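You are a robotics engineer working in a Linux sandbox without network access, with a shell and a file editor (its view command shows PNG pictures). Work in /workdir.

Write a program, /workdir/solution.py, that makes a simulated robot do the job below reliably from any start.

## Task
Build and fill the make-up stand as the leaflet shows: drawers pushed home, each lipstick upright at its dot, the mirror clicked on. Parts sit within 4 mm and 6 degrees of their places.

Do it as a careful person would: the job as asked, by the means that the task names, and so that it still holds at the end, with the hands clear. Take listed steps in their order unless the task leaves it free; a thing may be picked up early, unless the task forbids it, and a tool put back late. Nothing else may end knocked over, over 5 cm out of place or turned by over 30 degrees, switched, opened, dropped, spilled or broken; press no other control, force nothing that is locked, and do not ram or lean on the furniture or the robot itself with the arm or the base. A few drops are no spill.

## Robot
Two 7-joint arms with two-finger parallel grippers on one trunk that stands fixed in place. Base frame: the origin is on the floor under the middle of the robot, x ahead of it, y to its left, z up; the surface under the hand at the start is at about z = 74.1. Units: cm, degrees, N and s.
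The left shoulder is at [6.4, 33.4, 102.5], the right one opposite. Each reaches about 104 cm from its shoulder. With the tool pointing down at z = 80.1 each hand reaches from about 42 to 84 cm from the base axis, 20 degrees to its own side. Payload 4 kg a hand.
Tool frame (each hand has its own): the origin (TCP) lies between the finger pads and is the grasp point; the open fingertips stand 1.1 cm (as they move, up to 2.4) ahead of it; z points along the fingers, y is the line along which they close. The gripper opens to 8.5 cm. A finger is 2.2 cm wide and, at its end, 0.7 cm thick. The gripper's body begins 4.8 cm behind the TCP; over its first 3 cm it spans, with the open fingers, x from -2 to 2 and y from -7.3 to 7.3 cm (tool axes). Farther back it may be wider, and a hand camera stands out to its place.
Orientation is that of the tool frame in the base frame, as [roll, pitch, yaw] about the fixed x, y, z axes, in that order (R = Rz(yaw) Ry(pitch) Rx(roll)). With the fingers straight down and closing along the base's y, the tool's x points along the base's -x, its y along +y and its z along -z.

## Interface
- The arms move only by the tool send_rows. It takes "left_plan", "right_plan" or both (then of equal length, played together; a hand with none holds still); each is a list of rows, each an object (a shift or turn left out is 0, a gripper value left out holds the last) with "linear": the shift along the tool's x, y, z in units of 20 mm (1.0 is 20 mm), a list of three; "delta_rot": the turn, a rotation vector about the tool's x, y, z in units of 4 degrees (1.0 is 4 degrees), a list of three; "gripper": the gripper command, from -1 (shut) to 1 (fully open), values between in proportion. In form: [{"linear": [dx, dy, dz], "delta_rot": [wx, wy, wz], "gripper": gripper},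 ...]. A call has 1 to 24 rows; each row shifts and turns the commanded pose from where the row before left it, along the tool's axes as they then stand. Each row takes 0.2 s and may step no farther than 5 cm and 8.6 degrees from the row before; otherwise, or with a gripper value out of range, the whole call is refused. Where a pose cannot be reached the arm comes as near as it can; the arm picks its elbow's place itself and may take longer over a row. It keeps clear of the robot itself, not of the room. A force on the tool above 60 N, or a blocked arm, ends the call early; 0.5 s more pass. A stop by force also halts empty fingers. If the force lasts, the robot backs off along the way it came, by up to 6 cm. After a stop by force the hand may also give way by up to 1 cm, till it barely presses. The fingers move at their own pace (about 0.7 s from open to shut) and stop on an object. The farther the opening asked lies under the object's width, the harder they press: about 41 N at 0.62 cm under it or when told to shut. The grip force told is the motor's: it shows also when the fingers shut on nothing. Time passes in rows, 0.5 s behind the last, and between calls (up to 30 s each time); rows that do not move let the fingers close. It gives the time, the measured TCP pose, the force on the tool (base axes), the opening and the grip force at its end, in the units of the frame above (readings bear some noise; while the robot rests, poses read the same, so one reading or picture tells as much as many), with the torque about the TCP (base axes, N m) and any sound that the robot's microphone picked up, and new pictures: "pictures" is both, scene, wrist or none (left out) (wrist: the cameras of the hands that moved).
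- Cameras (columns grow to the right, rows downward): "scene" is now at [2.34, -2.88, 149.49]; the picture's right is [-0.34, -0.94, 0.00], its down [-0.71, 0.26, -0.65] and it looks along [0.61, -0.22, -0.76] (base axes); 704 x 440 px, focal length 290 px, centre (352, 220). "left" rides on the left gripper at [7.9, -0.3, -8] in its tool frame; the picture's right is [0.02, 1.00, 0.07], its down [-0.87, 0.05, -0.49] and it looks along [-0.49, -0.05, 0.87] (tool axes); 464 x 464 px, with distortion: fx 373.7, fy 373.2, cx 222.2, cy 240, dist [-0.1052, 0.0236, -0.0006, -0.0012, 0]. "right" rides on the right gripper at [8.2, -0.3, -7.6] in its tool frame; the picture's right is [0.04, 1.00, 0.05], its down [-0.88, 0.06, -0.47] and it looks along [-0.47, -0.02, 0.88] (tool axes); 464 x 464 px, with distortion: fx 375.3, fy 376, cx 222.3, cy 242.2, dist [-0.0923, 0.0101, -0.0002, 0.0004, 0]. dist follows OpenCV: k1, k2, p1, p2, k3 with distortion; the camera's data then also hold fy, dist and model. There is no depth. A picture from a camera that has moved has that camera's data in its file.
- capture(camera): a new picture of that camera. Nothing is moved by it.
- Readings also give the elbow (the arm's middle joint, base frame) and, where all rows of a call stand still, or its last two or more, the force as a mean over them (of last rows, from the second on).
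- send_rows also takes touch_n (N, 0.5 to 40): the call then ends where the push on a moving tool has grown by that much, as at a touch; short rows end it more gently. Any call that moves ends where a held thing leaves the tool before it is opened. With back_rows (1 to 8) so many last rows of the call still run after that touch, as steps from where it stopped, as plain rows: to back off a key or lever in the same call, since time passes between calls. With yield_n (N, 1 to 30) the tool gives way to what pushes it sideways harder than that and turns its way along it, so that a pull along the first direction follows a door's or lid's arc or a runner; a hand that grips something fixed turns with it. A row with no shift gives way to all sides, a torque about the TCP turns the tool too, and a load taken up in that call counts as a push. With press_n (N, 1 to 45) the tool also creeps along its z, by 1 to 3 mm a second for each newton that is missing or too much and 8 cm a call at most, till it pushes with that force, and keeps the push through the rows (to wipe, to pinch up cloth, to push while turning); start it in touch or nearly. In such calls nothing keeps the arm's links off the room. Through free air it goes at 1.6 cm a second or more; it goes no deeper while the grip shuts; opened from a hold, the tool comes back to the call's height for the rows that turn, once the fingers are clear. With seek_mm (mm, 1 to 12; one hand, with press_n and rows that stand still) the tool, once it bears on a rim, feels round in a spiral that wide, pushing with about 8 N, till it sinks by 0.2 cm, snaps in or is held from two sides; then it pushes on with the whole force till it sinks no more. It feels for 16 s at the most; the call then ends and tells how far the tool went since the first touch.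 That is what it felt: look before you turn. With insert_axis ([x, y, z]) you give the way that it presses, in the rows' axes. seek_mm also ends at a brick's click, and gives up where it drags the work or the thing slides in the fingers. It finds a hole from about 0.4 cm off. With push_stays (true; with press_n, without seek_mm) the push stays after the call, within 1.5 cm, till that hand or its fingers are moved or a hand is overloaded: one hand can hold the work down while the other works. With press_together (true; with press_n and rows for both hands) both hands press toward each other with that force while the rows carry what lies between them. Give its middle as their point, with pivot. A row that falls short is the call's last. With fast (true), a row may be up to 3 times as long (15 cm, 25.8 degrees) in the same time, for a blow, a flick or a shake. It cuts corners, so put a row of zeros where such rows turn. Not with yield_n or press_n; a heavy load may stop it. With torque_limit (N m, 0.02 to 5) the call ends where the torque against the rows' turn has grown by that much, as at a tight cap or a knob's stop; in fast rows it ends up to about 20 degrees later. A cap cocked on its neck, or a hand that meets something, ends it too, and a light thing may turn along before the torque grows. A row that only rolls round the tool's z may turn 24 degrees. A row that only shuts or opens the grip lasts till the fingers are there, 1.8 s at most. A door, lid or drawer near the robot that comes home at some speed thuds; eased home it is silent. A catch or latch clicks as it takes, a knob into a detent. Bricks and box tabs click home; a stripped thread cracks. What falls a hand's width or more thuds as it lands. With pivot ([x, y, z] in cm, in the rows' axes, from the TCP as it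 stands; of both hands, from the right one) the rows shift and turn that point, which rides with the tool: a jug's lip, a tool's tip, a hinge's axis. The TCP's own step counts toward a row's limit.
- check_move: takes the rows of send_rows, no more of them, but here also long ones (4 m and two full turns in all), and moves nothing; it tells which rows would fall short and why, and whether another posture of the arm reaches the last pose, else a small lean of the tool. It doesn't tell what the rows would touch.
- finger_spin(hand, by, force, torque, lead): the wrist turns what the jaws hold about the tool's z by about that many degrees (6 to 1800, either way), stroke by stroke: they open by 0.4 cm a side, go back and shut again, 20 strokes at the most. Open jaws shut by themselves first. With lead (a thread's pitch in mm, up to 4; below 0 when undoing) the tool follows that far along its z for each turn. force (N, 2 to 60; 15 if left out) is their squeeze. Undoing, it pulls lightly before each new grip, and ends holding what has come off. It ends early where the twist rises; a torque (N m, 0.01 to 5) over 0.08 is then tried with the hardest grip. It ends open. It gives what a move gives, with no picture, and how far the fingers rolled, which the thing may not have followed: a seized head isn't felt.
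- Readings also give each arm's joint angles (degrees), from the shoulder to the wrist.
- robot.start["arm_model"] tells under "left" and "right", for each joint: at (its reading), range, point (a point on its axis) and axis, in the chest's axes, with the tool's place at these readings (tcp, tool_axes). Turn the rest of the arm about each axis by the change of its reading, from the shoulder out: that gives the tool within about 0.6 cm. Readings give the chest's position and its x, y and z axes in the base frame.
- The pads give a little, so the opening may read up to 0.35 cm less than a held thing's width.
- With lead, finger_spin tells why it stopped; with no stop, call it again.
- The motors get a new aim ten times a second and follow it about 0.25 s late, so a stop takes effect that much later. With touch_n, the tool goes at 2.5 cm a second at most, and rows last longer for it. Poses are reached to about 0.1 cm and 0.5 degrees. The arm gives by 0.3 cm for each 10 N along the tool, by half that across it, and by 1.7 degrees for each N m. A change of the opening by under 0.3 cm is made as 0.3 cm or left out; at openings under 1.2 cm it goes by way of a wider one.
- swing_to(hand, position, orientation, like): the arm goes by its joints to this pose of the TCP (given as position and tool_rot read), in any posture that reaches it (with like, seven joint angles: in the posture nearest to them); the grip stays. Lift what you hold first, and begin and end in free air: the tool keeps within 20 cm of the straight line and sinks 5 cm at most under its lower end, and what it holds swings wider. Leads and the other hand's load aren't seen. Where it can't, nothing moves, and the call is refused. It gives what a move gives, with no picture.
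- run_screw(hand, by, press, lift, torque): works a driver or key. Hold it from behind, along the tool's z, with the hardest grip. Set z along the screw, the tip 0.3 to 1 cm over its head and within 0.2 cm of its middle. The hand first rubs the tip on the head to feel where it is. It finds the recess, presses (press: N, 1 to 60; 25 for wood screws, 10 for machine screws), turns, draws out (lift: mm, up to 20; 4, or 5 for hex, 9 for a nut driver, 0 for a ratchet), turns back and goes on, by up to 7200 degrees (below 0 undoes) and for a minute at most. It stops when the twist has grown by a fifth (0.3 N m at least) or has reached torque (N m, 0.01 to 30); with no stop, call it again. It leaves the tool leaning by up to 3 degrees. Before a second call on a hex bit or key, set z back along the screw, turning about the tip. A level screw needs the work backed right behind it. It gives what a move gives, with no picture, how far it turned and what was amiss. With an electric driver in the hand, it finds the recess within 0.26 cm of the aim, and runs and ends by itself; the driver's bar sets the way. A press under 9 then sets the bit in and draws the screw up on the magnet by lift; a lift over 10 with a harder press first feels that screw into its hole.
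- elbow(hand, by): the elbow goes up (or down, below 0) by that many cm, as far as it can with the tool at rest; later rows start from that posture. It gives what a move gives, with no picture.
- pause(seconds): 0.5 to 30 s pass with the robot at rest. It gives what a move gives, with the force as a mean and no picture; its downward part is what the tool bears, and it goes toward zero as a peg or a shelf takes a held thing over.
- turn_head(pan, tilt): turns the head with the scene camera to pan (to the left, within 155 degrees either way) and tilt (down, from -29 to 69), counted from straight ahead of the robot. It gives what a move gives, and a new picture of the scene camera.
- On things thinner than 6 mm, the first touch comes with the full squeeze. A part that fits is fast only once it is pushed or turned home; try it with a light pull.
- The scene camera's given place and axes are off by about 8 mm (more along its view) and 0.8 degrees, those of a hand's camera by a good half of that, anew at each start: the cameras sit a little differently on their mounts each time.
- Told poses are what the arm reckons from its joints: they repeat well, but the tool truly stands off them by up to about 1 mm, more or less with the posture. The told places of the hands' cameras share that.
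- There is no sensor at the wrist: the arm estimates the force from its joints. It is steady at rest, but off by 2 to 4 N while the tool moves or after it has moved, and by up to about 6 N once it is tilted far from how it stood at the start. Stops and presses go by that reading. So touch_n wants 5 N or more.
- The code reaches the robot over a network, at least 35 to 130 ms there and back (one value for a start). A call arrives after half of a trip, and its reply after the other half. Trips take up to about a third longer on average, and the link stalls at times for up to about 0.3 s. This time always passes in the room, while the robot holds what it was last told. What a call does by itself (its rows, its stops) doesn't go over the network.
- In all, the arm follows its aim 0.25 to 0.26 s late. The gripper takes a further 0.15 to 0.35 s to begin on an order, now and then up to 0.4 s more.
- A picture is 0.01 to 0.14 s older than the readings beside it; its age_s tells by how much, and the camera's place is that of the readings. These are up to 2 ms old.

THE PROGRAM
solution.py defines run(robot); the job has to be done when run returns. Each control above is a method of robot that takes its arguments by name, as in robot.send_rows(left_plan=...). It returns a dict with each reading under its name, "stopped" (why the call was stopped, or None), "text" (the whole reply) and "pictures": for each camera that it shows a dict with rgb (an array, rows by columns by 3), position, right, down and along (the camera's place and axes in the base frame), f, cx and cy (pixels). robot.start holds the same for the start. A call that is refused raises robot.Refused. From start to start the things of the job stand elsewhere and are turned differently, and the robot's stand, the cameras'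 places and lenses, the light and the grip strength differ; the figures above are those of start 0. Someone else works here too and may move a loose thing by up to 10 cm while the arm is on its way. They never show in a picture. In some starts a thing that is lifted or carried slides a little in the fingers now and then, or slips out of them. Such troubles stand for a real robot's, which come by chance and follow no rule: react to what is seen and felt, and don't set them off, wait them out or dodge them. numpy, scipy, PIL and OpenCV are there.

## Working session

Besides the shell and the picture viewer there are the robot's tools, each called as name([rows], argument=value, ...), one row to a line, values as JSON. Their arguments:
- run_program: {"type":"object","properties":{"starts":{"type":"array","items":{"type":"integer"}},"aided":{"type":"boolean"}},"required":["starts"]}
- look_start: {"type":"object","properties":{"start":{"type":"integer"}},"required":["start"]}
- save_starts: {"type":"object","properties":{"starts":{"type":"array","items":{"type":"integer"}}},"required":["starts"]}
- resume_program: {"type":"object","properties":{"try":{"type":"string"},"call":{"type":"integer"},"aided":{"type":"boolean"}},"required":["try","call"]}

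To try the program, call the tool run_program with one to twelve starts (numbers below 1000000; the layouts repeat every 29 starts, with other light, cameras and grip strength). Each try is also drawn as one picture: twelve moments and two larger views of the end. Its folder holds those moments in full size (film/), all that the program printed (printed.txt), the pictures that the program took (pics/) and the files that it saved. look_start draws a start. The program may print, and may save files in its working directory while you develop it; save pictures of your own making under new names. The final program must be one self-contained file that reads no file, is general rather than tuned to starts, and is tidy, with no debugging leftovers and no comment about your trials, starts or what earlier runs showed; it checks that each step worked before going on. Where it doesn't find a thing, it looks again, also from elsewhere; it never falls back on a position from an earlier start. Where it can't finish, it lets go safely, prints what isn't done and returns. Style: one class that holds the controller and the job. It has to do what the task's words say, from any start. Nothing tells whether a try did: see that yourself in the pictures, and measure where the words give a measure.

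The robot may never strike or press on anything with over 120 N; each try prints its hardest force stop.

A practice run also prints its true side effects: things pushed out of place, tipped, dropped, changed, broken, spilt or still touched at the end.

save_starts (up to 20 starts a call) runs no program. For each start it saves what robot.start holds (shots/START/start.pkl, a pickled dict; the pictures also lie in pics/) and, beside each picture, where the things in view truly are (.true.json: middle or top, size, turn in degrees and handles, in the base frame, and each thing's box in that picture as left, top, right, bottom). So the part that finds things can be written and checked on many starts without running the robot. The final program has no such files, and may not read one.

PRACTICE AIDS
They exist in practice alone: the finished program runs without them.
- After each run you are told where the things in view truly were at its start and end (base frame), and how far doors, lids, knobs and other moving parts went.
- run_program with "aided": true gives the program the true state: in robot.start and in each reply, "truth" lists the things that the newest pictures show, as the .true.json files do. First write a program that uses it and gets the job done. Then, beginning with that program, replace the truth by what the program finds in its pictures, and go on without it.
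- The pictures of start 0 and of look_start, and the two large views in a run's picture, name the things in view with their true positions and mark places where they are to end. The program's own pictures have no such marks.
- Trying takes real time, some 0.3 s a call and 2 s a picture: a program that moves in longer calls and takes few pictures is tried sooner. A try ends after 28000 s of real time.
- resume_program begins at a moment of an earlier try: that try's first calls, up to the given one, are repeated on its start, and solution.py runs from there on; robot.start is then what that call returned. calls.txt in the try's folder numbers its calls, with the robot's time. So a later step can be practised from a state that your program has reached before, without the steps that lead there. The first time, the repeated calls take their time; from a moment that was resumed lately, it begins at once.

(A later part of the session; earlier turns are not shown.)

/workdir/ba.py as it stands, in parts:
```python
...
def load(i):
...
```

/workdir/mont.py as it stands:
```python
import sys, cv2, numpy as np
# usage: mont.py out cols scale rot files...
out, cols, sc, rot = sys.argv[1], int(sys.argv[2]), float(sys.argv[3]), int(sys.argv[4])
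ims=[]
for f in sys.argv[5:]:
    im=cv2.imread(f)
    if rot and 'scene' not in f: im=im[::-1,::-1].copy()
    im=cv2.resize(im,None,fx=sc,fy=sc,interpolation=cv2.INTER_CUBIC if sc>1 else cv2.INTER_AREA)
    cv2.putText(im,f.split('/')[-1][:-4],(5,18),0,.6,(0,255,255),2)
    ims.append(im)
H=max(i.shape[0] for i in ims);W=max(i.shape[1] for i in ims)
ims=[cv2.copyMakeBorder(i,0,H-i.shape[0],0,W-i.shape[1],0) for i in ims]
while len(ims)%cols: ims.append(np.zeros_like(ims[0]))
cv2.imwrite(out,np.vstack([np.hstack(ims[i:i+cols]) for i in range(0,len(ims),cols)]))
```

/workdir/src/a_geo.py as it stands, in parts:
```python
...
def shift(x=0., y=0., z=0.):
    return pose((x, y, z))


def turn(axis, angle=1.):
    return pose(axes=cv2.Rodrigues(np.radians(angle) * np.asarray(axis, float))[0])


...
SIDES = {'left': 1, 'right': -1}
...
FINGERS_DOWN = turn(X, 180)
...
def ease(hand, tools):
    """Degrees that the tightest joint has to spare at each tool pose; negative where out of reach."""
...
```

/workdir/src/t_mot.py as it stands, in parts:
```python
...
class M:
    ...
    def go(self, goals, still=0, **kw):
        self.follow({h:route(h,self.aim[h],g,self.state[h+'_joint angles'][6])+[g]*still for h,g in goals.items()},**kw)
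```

View /workdir/v/a.jpg

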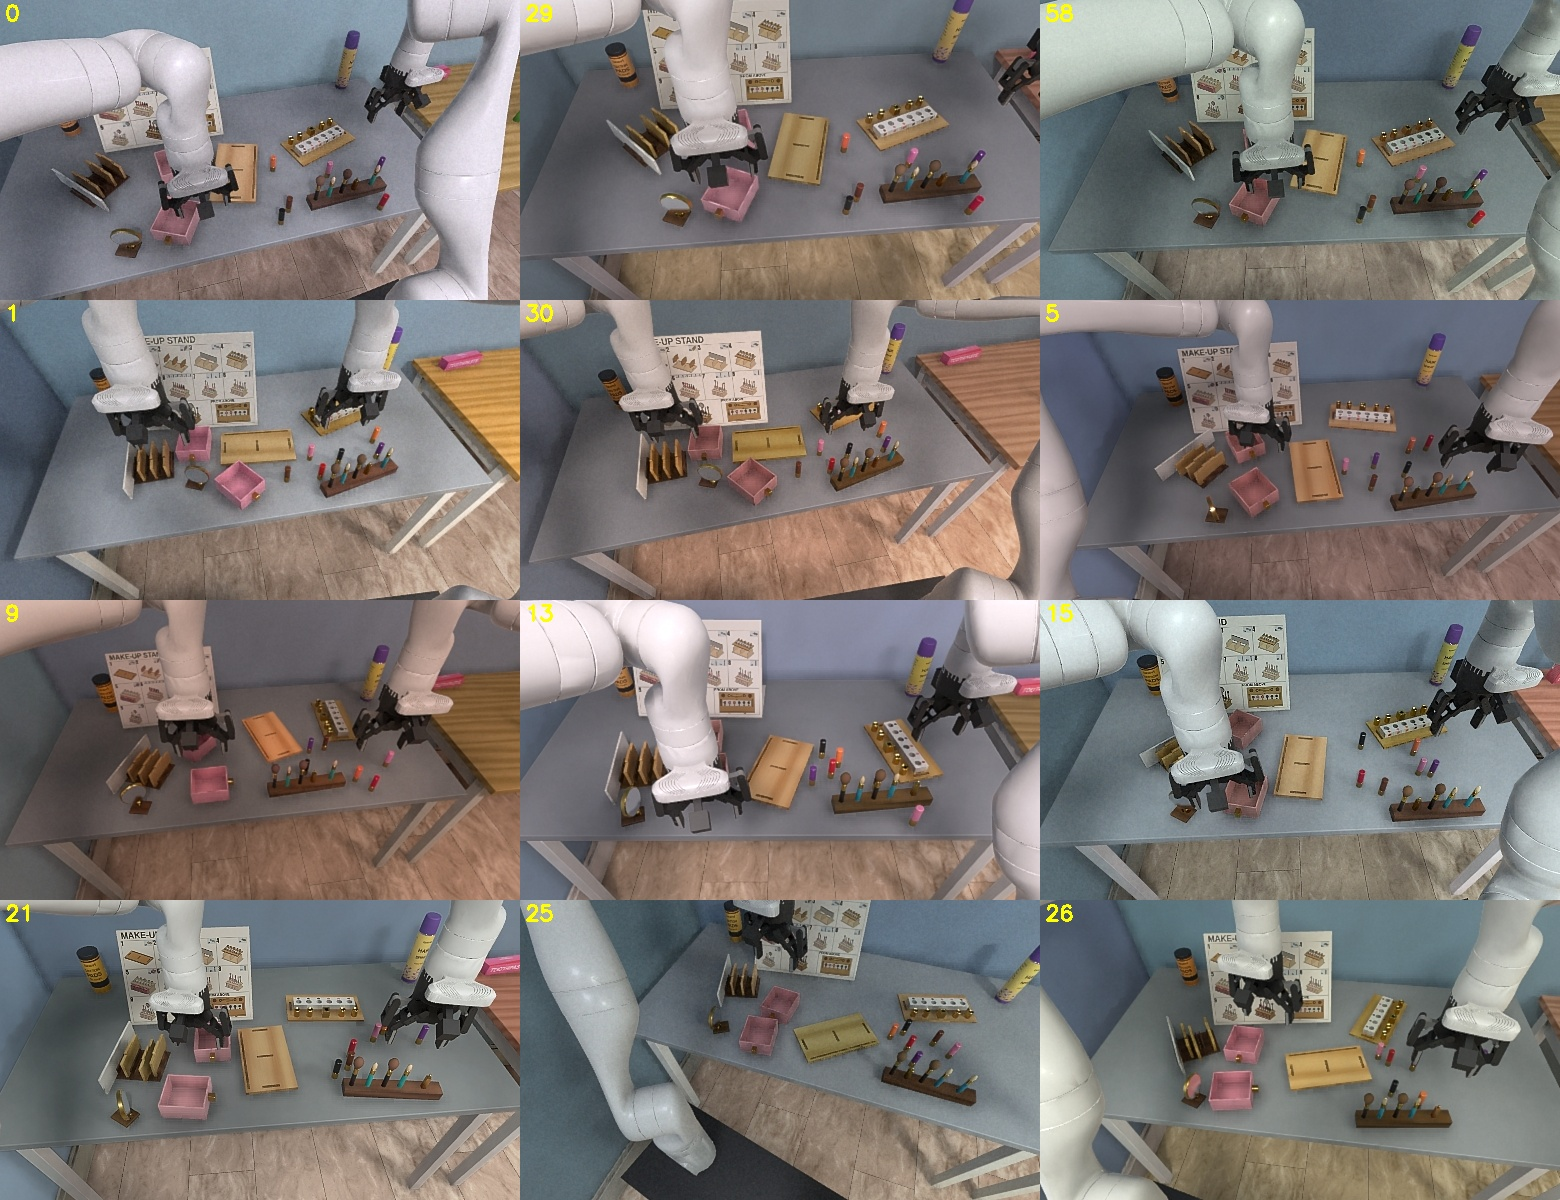

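```bash
cd /workdir && cat > e2.py <<'E'
def run(robot):
    m=M(robot); m.D.append(robot.start)
    m.go({h:shift(0,0,112-m.aim[h][2,3])@m.aim[h] for h in SIDES})
    def at(x,y,lean,roll=0): return shift(x,y,112)@turn(X,roll)@turn(Y,-lean)@FINGERS_DOWN
    cols=[((8,0),(-50,-6)),((27,8),(-30,0)),((44,22),(-10,0))]
    m.go({'left':at(58,16,30),'right':at(58,-30,30)},still=3,opening=2.5,pictures='wrist')
    for x,lean,cc in ((66,36,cols),(45,24,cols[::-1])):
        for c in cc:
            g={h:at(x,y,lean,r) for h,(y,r) in zip(SIDES,c)}
            m.go(g,still=2,opening=8.5,pictures='wrist')
    for s in m.D:
        for c in s['pictures'].values(): c['rgb']=cv2.imencode('.png',c['rgb'])[1]
    pickle.dump(m.D,open('survey.pkl','wb'))
E
cat src/a_geo.py src/t_mot.py e2.py > solution.py; python - <<'E'
exec(open('/workdir/src/a_geo.py').read())
import pickle
def at(x,y,lean,roll=0): return shift(x,y,112)@turn(X,roll)@turn(Y,-lean)@FINGERS_DOWN
cols=[((8,0),(-50,-6)),((27,8),(-30,0)),((44,22),(-10,0))]
for x,lean,cc in ((66,36,cols),(45,24,cols[::-1])):
    print([ease(h,[at(x,y,lean,r)]).round() for c in cc for h,(y,r) in zip(SIDES,c)])
P=np.array([[*s['left_position'],*s['right_position']] for s in (pickle.load(open(f'/workdir/shots/{i}/start.pkl','rb')) for i in range(29))]);print(P.min(0),P.max(0),(P[:,1]-P[:,4]).min())
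E
```

```text
[array([50.]), array([56.]), array([54.]), array([52.]), array([49.]), array([52.])]
[array([31.]), array([46.]), array([36.]), array([34.]), array([46.]), array([38.])]
[ 37.39  -3.67  97.89  41.   -58.41  97.3 ] [ 54.3   39.31 108.36  54.89  -8.6  109.75] 33.54
```

run_program(starts=[9,25])

```text
start 9: the program ran to its end; ended at 20 s after 9 calls; force stops 0; side effects: none; picture: runs/010_start9/film.png
truly, at the start (base frame, cm): make-up stand base middle [84.8, -11.9, 74.5], turned 20.0 degrees; upright panel middle [69.6, 34.9, 77.8], turned 69.0 degrees; upright panel middle [68.2, 31.2, 77.8], turned 70.0 degrees; upright panel middle [66.9, 27.6, 77.8], turned 70.0 degrees; white back panel middle [70.9, 38.6, 77.4], turned -20.0 degrees; pink drawer middle [60.0, 9.9, 76.5], turned 4.0 degrees; pink drawer middle [80.9, 16.7, 76.5], turned 50.0 degrees; top deck middle [93.1, -39.6, 75.6], turned 2.0 degrees; ruby lipstick middle [55.7, -43.3, 77.3], turned -101.0 degrees; rose lipstick middle [66.2, -52.2, 77.3], turned -69.0 degrees; coral lipstick middle [60.1, -39.0, 77.3], turned 48.0 degrees; plum lipstick middle [75.0, -25.6, 77.3], turned -117.0 degrees; cocoa lipstick middle [76.0, -31.6, 77.3], turned -97.0 degrees; onyx lipstick middle [64.6, -22.2, 77.3], turned -107.0 degrees; black powder brush middle [57.3, -10.2, 80.7], turned 69.0 degrees; teal shadow brush middle [57.8, -14.6, 79.9], turned 142.0 degrees
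truly, at the end (base frame, cm): make-up stand base middle [84.8, -11.9, 74.5], turned 20.0 degrees; upright panel middle [69.6, 34.9, 77.8], turned 69.0 degrees; upright panel middle [68.2, 31.2, 77.8], turned 70.0 degrees; upright panel middle [66.9, 27.6, 77.8], turned 70.0 degrees; white back panel middle [70.9, 38.6, 77.4], turned -20.0 degrees; pink drawer middle [60.0, 9.9, 76.5], turned 4.0 degrees; pink drawer middle [80.9, 16.7, 76.5], turned 50.0 degrees; top deck middle [93.1, -39.6, 75.6], turned 2.0 degrees; ruby lipstick middle [55.7, -43.3, 77.3], turned -101.0 degrees; rose lipstick middle [66.2, -52.2, 77.3], turned -69.0 degrees; coral lipstick middle [60.1, -39.0, 77.3], turned 48.0 degrees; plum lipstick middle [75.0, -25.6, 77.3], turned -117.0 degrees; cocoa lipstick middle [76.0, -31.6, 77.3], turned -97.0 degrees; onyx lipstick middle [64.6, -22.2, 77.3], turned -107.0 degrees; black powder brush middle [57.3, -10.2, 80.7], turned 69.0 degrees; teal shadow brush middle [57.8, -14.6, 79.9], turned 142.0 degrees

start 25: the program ran to its end; ended at 29 s after 10 calls; force stops 0; side effects: none; picture: runs/010_start25/film.png
truly, at the start (base frame, cm): make-up stand base middle [60.7, 18.6, 74.9], turned 139.0 degrees; upright panel middle [64.2, 63.2, 78.1], turned 118.0 degrees; upright panel middle [66.0, 59.8, 78.1], turned 117.0 degrees; upright panel middle [67.8, 56.4, 78.1], turned 118.0 degrees; white back panel middle [62.5, 66.7, 77.8], turned -153.0 degrees; pink drawer middle [45.9, 40.0, 76.9], turned -70.0 degrees; pink drawer middle [61.5, 41.5, 76.9], turned -83.0 degrees; top deck middle [92.6, -7.3, 76.0], turned 119.0 degrees; ruby lipstick middle [68.2, -3.8, 77.7], turned -74.0 degrees; rose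 lipstick middle [72.4, -16.4, 77.7], turned -98.0 degrees; coral lipstick middle [70.2, 2.5, 77.7], turned -107.0 degrees; plum lipstick middle [63.0, -7.2, 77.7], turned -96.0 degrees; cocoa lipstick middle [74.8, -10.7, 77.7], turned -54.0 degrees; onyx lipstick middle [74.3, -0.6, 77.7], turned 71.0 degrees; black powder brush middle [54.7, -2.4, 81.1], turned -99.0 degrees; teal shadow brush middle [58.7, -21.3, 80.3], turned 166.0 degrees
truly, at the end (base frame, cm): make-up stand base middle [60.7, 18.6, 74.9], turned 139.0 degrees; upright panel middle [64.2, 63.2, 78.1], turned 118.0 degrees; upright panel middle [66.0, 59.8, 78.1], turned 117.0 degrees; upright panel middle [67.8, 56.4, 78.1], turned 118.0 degrees; white back panel middle [62.5, 66.7, 77.8], turned -153.0 degrees; pink drawer middle [45.9, 40.0, 76.9], turned -70.0 degrees; pink drawer middle [61.5, 41.5, 76.9], turned -83.0 degrees; top deck middle [92.6, -7.3, 76.0], turned 119.0 degrees; ruby lipstick middle [68.2, -3.8, 77.7], turned -74.0 degrees; rose lipstick middle [72.4, -16.4, 77.7], turned -98.0 degrees; coral lipstick middle [70.2, 2.5, 77.7], turned -107.0 degrees; plum lipstick middle [63.0, -7.2, 77.7], turned -96.0 degrees; cocoa lipstick middle [74.8, -10.7, 77.7], turned -54.0 degrees; onyx lipstick middle [74.3, -0.6, 77.7], turned 71.0 degrees; black powder brush middle [54.7, -2.4, 81.1], turned -99.0 degrees; teal shadow brush middle [58.7, -21.3, 80.3], turned 166.0 degrees
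```

```bash
cd /workdir && cat runs/010_start25/printed.txt; python mont.py v/a.jpg 6 0.58 0 $(ls runs/010_start25/pics/*t.png | tail -12) $(ls runs/010_start9/pics/*t.png | tail -12)
```

```text
(no output)
```

View /workdir/v/a.jpg

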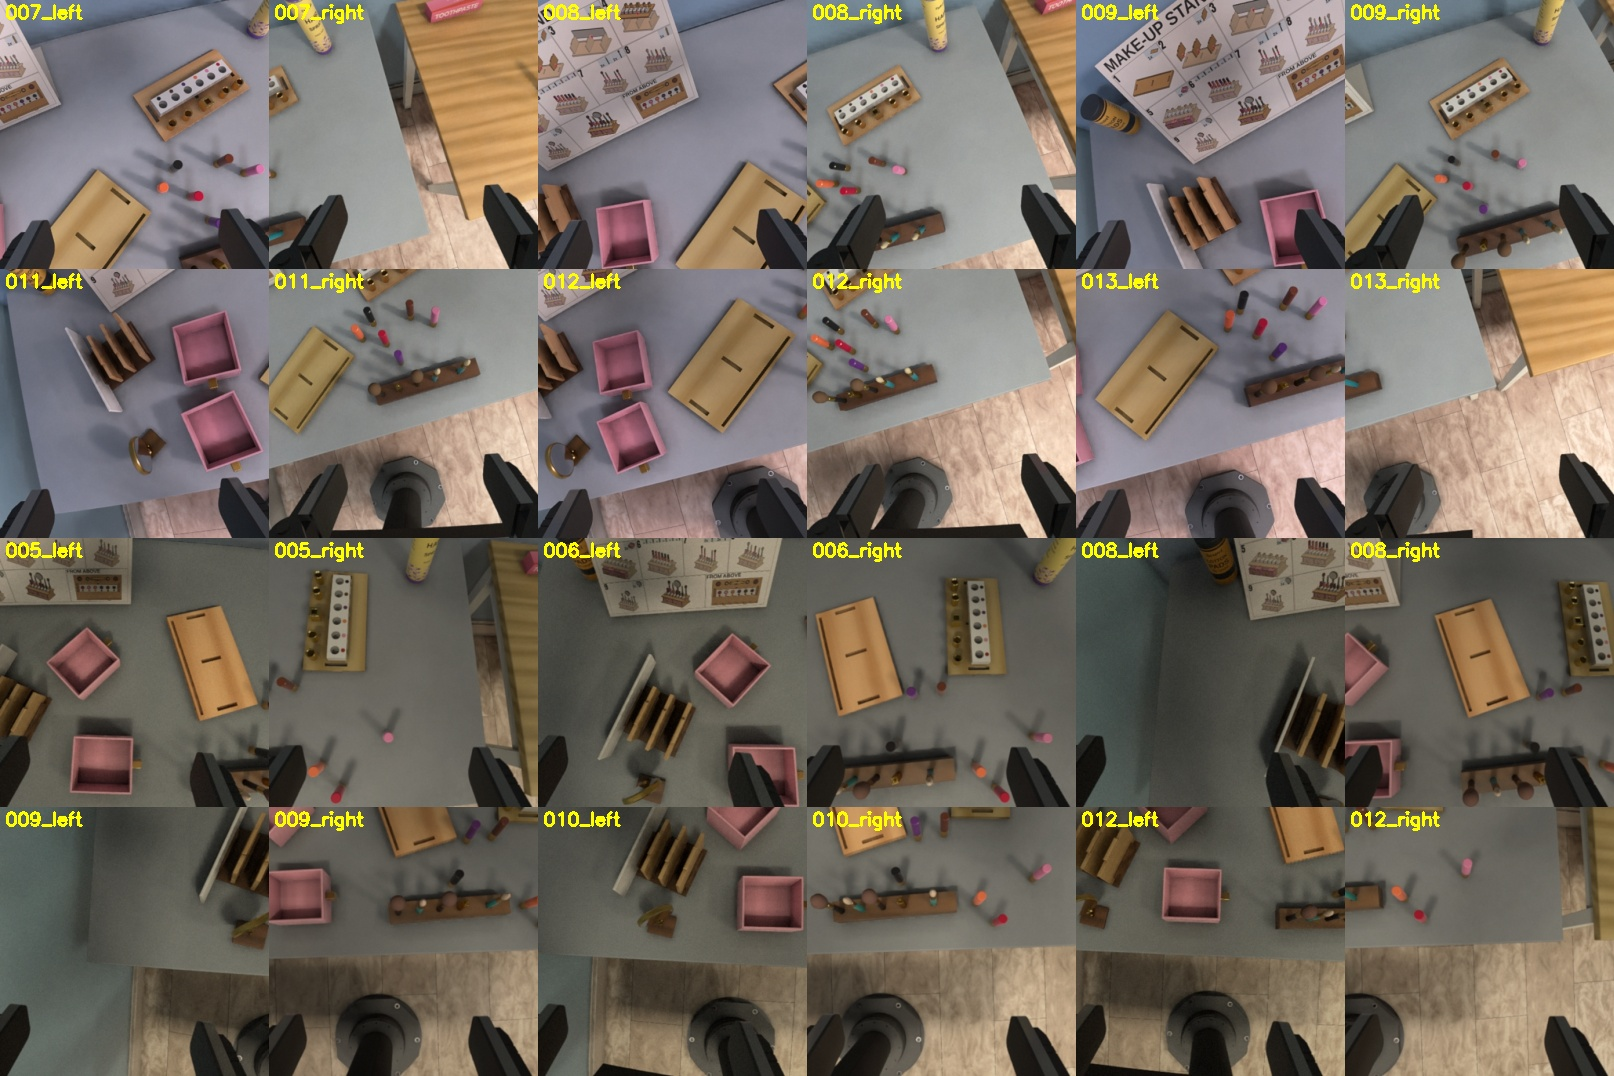

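```bash
cd /workdir && sed -i 's/(45,24,cols/(45,32,cols/' e2.py && cat src/a_geo.py src/t_mot.py e2.py > solution.py; python - <<'E'
import cv2,numpy as np
d='runs/005_start1/pics/'
def crop(n,x,y,w=200):
    im=cv2.imread(d+n+'.png')[::-1,::-1]; x=int(x%644/644*464);y=int(y%644/644*464)
    x=np.clip(x-w//2,0,464-w);y=np.clip(y-int(w*.75),0,464-w)
    return cv2.resize((255*(im[y:y+w,x:x+w]/255)**.75).astype(np.uint8),(400,400),interpolation=cv2.INTER_CUBIC)
cv2.imwrite('v/a.jpg',np.hstack([crop('025_left',1011,1122,260),crop('027_left',1653,1100,260),crop('031_left',831,1556,260),crop('011_right',404,1575,300)]))
E
```

```text
(no output)
```

run_program(starts=[2,7,12,21,29])

```text
start 2: the program ran to its end; ended at 20 s after 9 calls; force stops 0; side effects: none; picture: runs/011_start2/film.png
truly, at the start (base frame, cm): make-up stand base middle [64.9, 18.9, 74.8], turned -78.0 degrees; upright panel middle [58.9, 63.1, 78.1], turned 136.0 degrees; upright panel middle [63.3, 59.7, 78.1], turned 135.0 degrees; upright panel middle [65.5, 58.9, 78.1], turned 136.0 degrees; white back panel middle [57.7, 65.2, 77.7], turned -135.0 degrees; pink drawer middle [45.2, 29.3, 76.8], turned -168.0 degrees; pink drawer middle [66.6, 42.2, 76.8], turned 101.0 degrees; top deck middle [85.3, -8.7, 75.9], turned -178.0 degrees; ruby lipstick middle [61.4, -8.5, 77.7], turned -128.0 degrees; rose lipstick middle [57.6, -25.6, 77.7], turned 74.0 degrees; coral lipstick middle [70.4, -21.4, 77.7], turned 24.0 degrees; plum lipstick middle [66.2, 3.3, 77.7], turned -41.0 degrees; cocoa lipstick middle [63.3, -15.7, 77.7], turned -98.0 degrees; onyx lipstick middle [65.4, -7.2, 77.7], turned -97.0 degrees; black powder brush middle [48.5, -0.1, 81.1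], turned 77.0 degrees; teal shadow brush middle [49.3, -4.4, 80.3], turned -79.0 degrees
truly, at the end (base frame, cm): make-up stand base middle [64.9, 18.9, 74.8], turned -78.0 degrees; upright panel middle [58.9, 63.1, 78.1], turned 136.0 degrees; upright panel middle [63.3, 59.7, 78.1], turned 135.0 degrees; upright panel middle [65.5, 58.9, 78.1], turned 136.0 degrees; white back panel middle [57.7, 65.2, 77.7], turned -135.0 degrees; pink drawer middle [45.2, 29.3, 76.8], turned -168.0 degrees; pink drawer middle [66.6, 42.2, 76.8], turned 101.0 degrees; top deck middle [85.3, -8.7, 75.9], turned -178.0 degrees; ruby lipstick middle [61.4, -8.5, 77.7], turned -128.0 degrees; rose lipstick middle [57.6, -25.6, 77.7], turned 74.0 degrees; coral lipstick middle [70.4, -21.4, 77.7], turned 24.0 degrees; plum lipstick middle [66.2, 3.3, 77.7], turned -41.0 degrees; cocoa lipstick middle [63.3, -15.7, 77.7], turned -98.0 degrees; onyx lipstick middle [65.4, -7.2, 77.7], turned -97.0 degrees; black powder brush middle [48.5, -0.1, 81.1], turned 77.0 degrees; teal shadow brush middle [49.3, -4.4, 80.3], turned -79.0 degrees

start 7: the program ran to its end; ended at 20 s after 9 calls; force stops 0; side effects: none; picture: runs/011_start7/film.png
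truly, at the start (base frame, cm): make-up stand base middle [70.4, 16.1, 74.9], turned 101.0 degrees; upright panel middle [50.9, 52.9, 78.2], turned 118.0 degrees; upright panel middle [52.7, 49.5, 78.2], turned 118.0 degrees; upright panel middle [54.6, 46.1, 78.2], turned 118.0 degrees; white back panel middle [47.1, 57.9, 77.4], turned -157.0 degrees; pink drawer middle [50.5, 22.3, 76.9], turned 18.0 degrees; pink drawer middle [63.6, 35.5, 76.9], turned -74.0 degrees; top deck middle [77.4, -12.9, 76.1], turned 121.0 degrees; ruby lipstick middle [54.8, -13.7, 77.8], turned -156.0 degrees; rose lipstick middle [58.6, 0.7, 77.8], turned -40.0 degrees; coral lipstick middle [59.4, -4.6, 77.8], turned -16.0 degrees; plum lipstick middle [63.4, -16.4, 77.8], turned 56.0 degrees; cocoa lipstick middle [58.7, -22.4, 77.8], turned -151.0 degrees; onyx lipstick middle [56.0, -7.0, 77.8], turned 70.0 degrees; black powder brush middle [47.1, -3.3, 81.1], turned 165.0 degrees; teal shadow brush middle [52.3, -21.9, 80.4], turned -164.0 degrees
truly, at the end (base frame, cm): make-up stand base middle [70.4, 16.1, 74.9], turned 101.0 degrees; upright panel middle [50.9, 52.9, 78.2], turned 118.0 degrees; upright panel middle [52.7, 49.5, 78.2], turned 118.0 degrees; upright panel middle [54.6, 46.1, 78.2], turned 118.0 degrees; white back panel middle [47.1, 57.9, 77.4], turned -157.0 degrees; pink drawer middle [50.5, 22.3, 76.9], turned 18.0 degrees; pink drawer middle [63.6, 35.5, 76.9], turned -74.0 degrees; top deck middle [77.4, -12.9, 76.1], turned 121.0 degrees; ruby lipstick middle [54.8, -13.7, 77.8], turned -156.0 degrees; rose lipstick middle [58.6, 0.7, 77.8], turned -40.0 degrees; coral lipstick middle [59.4, -4.6, 77.8], turned -16.0 degrees; plum lipstick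 middle [63.4, -16.4, 77.8], turned 56.0 degrees; cocoa lipstick middle [58.7, -22.4, 77.8], turned -151.0 degrees; onyx lipstick middle [56.0, -7.0, 77.8], turned 70.0 degrees; black powder brush middle [47.1, -3.3, 81.1], turned 165.0 degrees; teal shadow brush middle [52.3, -21.9, 80.4], turned -164.0 degrees

start 12: the program ran to its end; ended at 19 s after 9 calls; force stops 0; side effects: none; picture: runs/011_start12/film.png
truly, at the start (base frame, cm): make-up stand base middle [74.8, -17.2, 74.8], turned -41.0 degrees; upright panel middle [72.8, 25.4, 78.1], turned 90.0 degrees; upright panel middle [72.8, 21.5, 78.1], turned 90.0 degrees; upright panel middle [72.8, 17.6, 78.1], turned 90.0 degrees; white back panel middle [72.9, 29.4, 77.7], turned 180.0 degrees; pink drawer middle [62.4, 5.2, 76.8], turned 68.0 degrees; pink drawer middle [82.2, 0.1, 76.8], turned -102.0 degrees; top deck middle [85.7, -44.5, 75.9], turned -179.0 degrees; ruby lipstick middle [62.0, -39.6, 77.6], turned 7.0 degrees; rose lipstick middle [54.3, -25.8, 77.6], turned -60.0 degrees; coral lipstick middle [59.2, -45.9, 77.6], turned 130.0 degrees; plum lipstick middle [79.0, -65.1, 77.6], turned 111.0 degrees; cocoa lipstick middle [66.1, -53.9, 77.6], turned -11.0 degrees; onyx lipstick middle [73.9, -59.9, 77.6], turned -135.0 degrees; black powder brush middle [55.1, -36.7, 81.1], turned -37.0 degrees; teal shadow brush middle [54.3, -41.1, 80.3], turned 163.0 degrees
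truly, at the end (base frame, cm): make-up stand base middle [74.8, -17.2, 74.8], turned -41.0 degrees; upright panel middle [72.8, 25.4, 78.1], turned 90.0 degrees; upright panel middle [72.8, 21.5, 78.1], turned 90.0 degrees; upright panel middle [72.8, 17.6, 78.1], turned 90.0 degrees; white back panel middle [72.9, 29.4, 77.7], turned 180.0 degrees; pink drawer middle [62.4, 5.2, 76.8], turned 68.0 degrees; pink drawer middle [82.2, 0.1, 76.8], turned -102.0 degrees; top deck middle [85.7, -44.5, 75.9], turned -179.0 degrees; ruby lipstick middle [62.0, -39.6, 77.6], turned 7.0 degrees; rose lipstick middle [54.3, -25.8, 77.6], turned -60.0 degrees; coral lipstick middle [59.2, -45.9, 77.6], turned 130.0 degrees; plum lipstick middle [79.0, -65.1, 77.6], turned 111.0 degrees; cocoa lipstick middle [66.1, -53.9, 77.6], turned -11.0 degrees; onyx lipstick middle [73.9, -59.9, 77.6], turned -135.0 degrees; black powder brush middle [55.1, -36.7, 81.1], turned -37.0 degrees; teal shadow brush middle [54.3, -41.1, 80.3], turned 163.0 degrees

start 21: the program ran to its end; ended at 20 s after 9 calls; force stops 0; side effects: none; picture: runs/011_start21/film.png
truly, at the start (base frame, cm): make-up stand base middle [68.8, 8.9, 75.5], turned 15.0 degrees; upright panel middle [61.4, 47.0, 78.8], turned 93.0 degrees; upright panel middle [60.4, 41.5, 78.8], turned 93.0 degrees; upright panel middle [62.7, 39.3, 78.8], turned 93.0 degrees; white back panel middle [61.3, 50.9, 78.4], turned -177.0 degrees; pink drawer middle [50.3, 26.8, 77.5], turned 4.0 degrees; pink drawer middle [70.5, 25.2, 77.5], turned -78.0 degrees; top deck middle [95.2, -8.3, 76.6], turned 98.0 degrees; ruby lipstick middle [73.1, -16.4, 78.3], turned 141.0 degrees; rose lipstick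 middle [81.2, -24.2, 78.3], turned -144.0 degrees; coral lipstick middle [85.0, -27.5, 78.3], turned 164.0 degrees; plum lipstick middle [82.2, -38.5, 78.3], turned 6.0 degrees; cocoa lipstick middle [68.1, -15.6, 78.3], turned -55.0 degrees; onyx lipstick middle [64.5, -11.9, 78.3], turned -85.0 degrees; black powder brush middle [60.1, -15.9, 81.7], turned -160.0 degrees; teal shadow brush middle [60.5, -20.2, 80.9], turned -64.0 degrees
truly, at the end (base frame, cm): make-up stand base middle [68.8, 8.9, 75.5], turned 15.0 degrees; upright panel middle [61.4, 47.0, 78.8], turned 93.0 degrees; upright panel middle [60.4, 41.5, 78.8], turned 93.0 degrees; upright panel middle [62.7, 39.3, 78.8], turned 93.0 degrees; white back panel middle [61.3, 50.9, 78.4], turned -177.0 degrees; pink drawer middle [50.3, 26.8, 77.5], turned 4.0 degrees; pink drawer middle [70.5, 25.2, 77.5], turned -78.0 degrees; top deck middle [95.2, -8.3, 76.6], turned 98.0 degrees; ruby lipstick middle [73.1, -16.4, 78.3], turned 141.0 degrees; rose lipstick middle [81.2, -24.2, 78.3], turned -144.0 degrees; coral lipstick middle [85.0, -27.5, 78.3], turned 164.0 degrees; plum lipstick middle [82.2, -38.5, 78.3], turned 6.0 degrees; cocoa lipstick middle [68.1, -15.6, 78.3], turned -55.0 degrees; onyx lipstick middle [64.5, -11.9, 78.3], turned -85.0 degrees; black powder brush middle [60.1, -15.9, 81.7], turned -160.0 degrees; teal shadow brush middle [60.5, -20.2, 80.9], turned -64.0 degrees

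start 29: the program ran to its end; ended at 20 s after 9 calls; force stops 0; side effects: none; picture: runs/011_start29/film.png
truly, at the start (base frame, cm): make-up stand base middle [65.2, -16.6, 74.8], turned 159.0 degrees; upright panel middle [72.3, 28.7, 78.0], turned 129.0 degrees; upright panel middle [75.9, 25.0, 78.0], turned 129.0 degrees; upright panel middle [78.3, 22.0, 78.0], turned 129.0 degrees; white back panel middle [71.1, 31.0, 77.6], turned -141.0 degrees; pink drawer middle [50.4, 5.2, 76.7], turned -121.0 degrees; pink drawer middle [72.1, 2.2, 76.7], turned -85.0 degrees; top deck middle [69.4, -50.0, 75.9], turned -76.0 degrees; ruby lipstick middle [36.5, -54.4, 77.5], turned 29.0 degrees; rose lipstick middle [53.4, -45.1, 77.5], turned 79.0 degrees; coral lipstick middle [61.9, -28.7, 77.5], turned 40.0 degrees; plum lipstick middle [49.6, -62.4, 77.5], turned -172.0 degrees; cocoa lipstick middle [45.1, -27.3, 77.5], turned -4.0 degrees; onyx lipstick middle [41.9, -23.6, 77.5], turned -83.0 degrees; black powder brush middle [44.7, -36.0, 80.9], turned 147.0 degrees; teal shadow brush middle [44.5, -40.4, 80.1], turned 172.0 degrees
truly, at the end (base frame, cm): make-up stand base middle [65.2, -16.6, 74.8], turned 159.0 degrees; upright panel middle [72.3, 28.7, 78.0], turned 129.0 degrees; upright panel middle [75.9, 25.0, 78.0], turned 129.0 degrees; upright panel middle [78.3, 22.0, 78.0], turned 129.0 degrees; white back panel middle [71.1, 31.0, 77.6], turned -141.0 degrees; pink drawer middle [50.4, 5.2, 76.7], turned -121.0 degrees; pink drawer middle [72.1, 2.2, 76.7], turned -85.0 degrees; top deck middle [69.4, -50.0, 75.9], turned -76.0 degrees; ruby lipstick middle [36.5, -54.4, 77.5], turned 29.0 degrees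; rose lipstick middle [53.4, -45.1, 77.5], turned 79.0 degrees; coral lipstick middle [61.9, -28.7, 77.5], turned 40.0 degrees; plum lipstick middle [49.6, -62.4, 77.5], turned -172.0 degrees; cocoa lipstick middle [45.1, -27.3, 77.5], turned -4.0 degrees; onyx lipstick middle [41.9, -23.6, 77.5], turned -83.0 degrees; black powder brush middle [44.7, -36.0, 80.9], turned 147.0 degrees; teal shadow brush middle [44.5, -40.4, 80.1], turned 172.0 degrees
```

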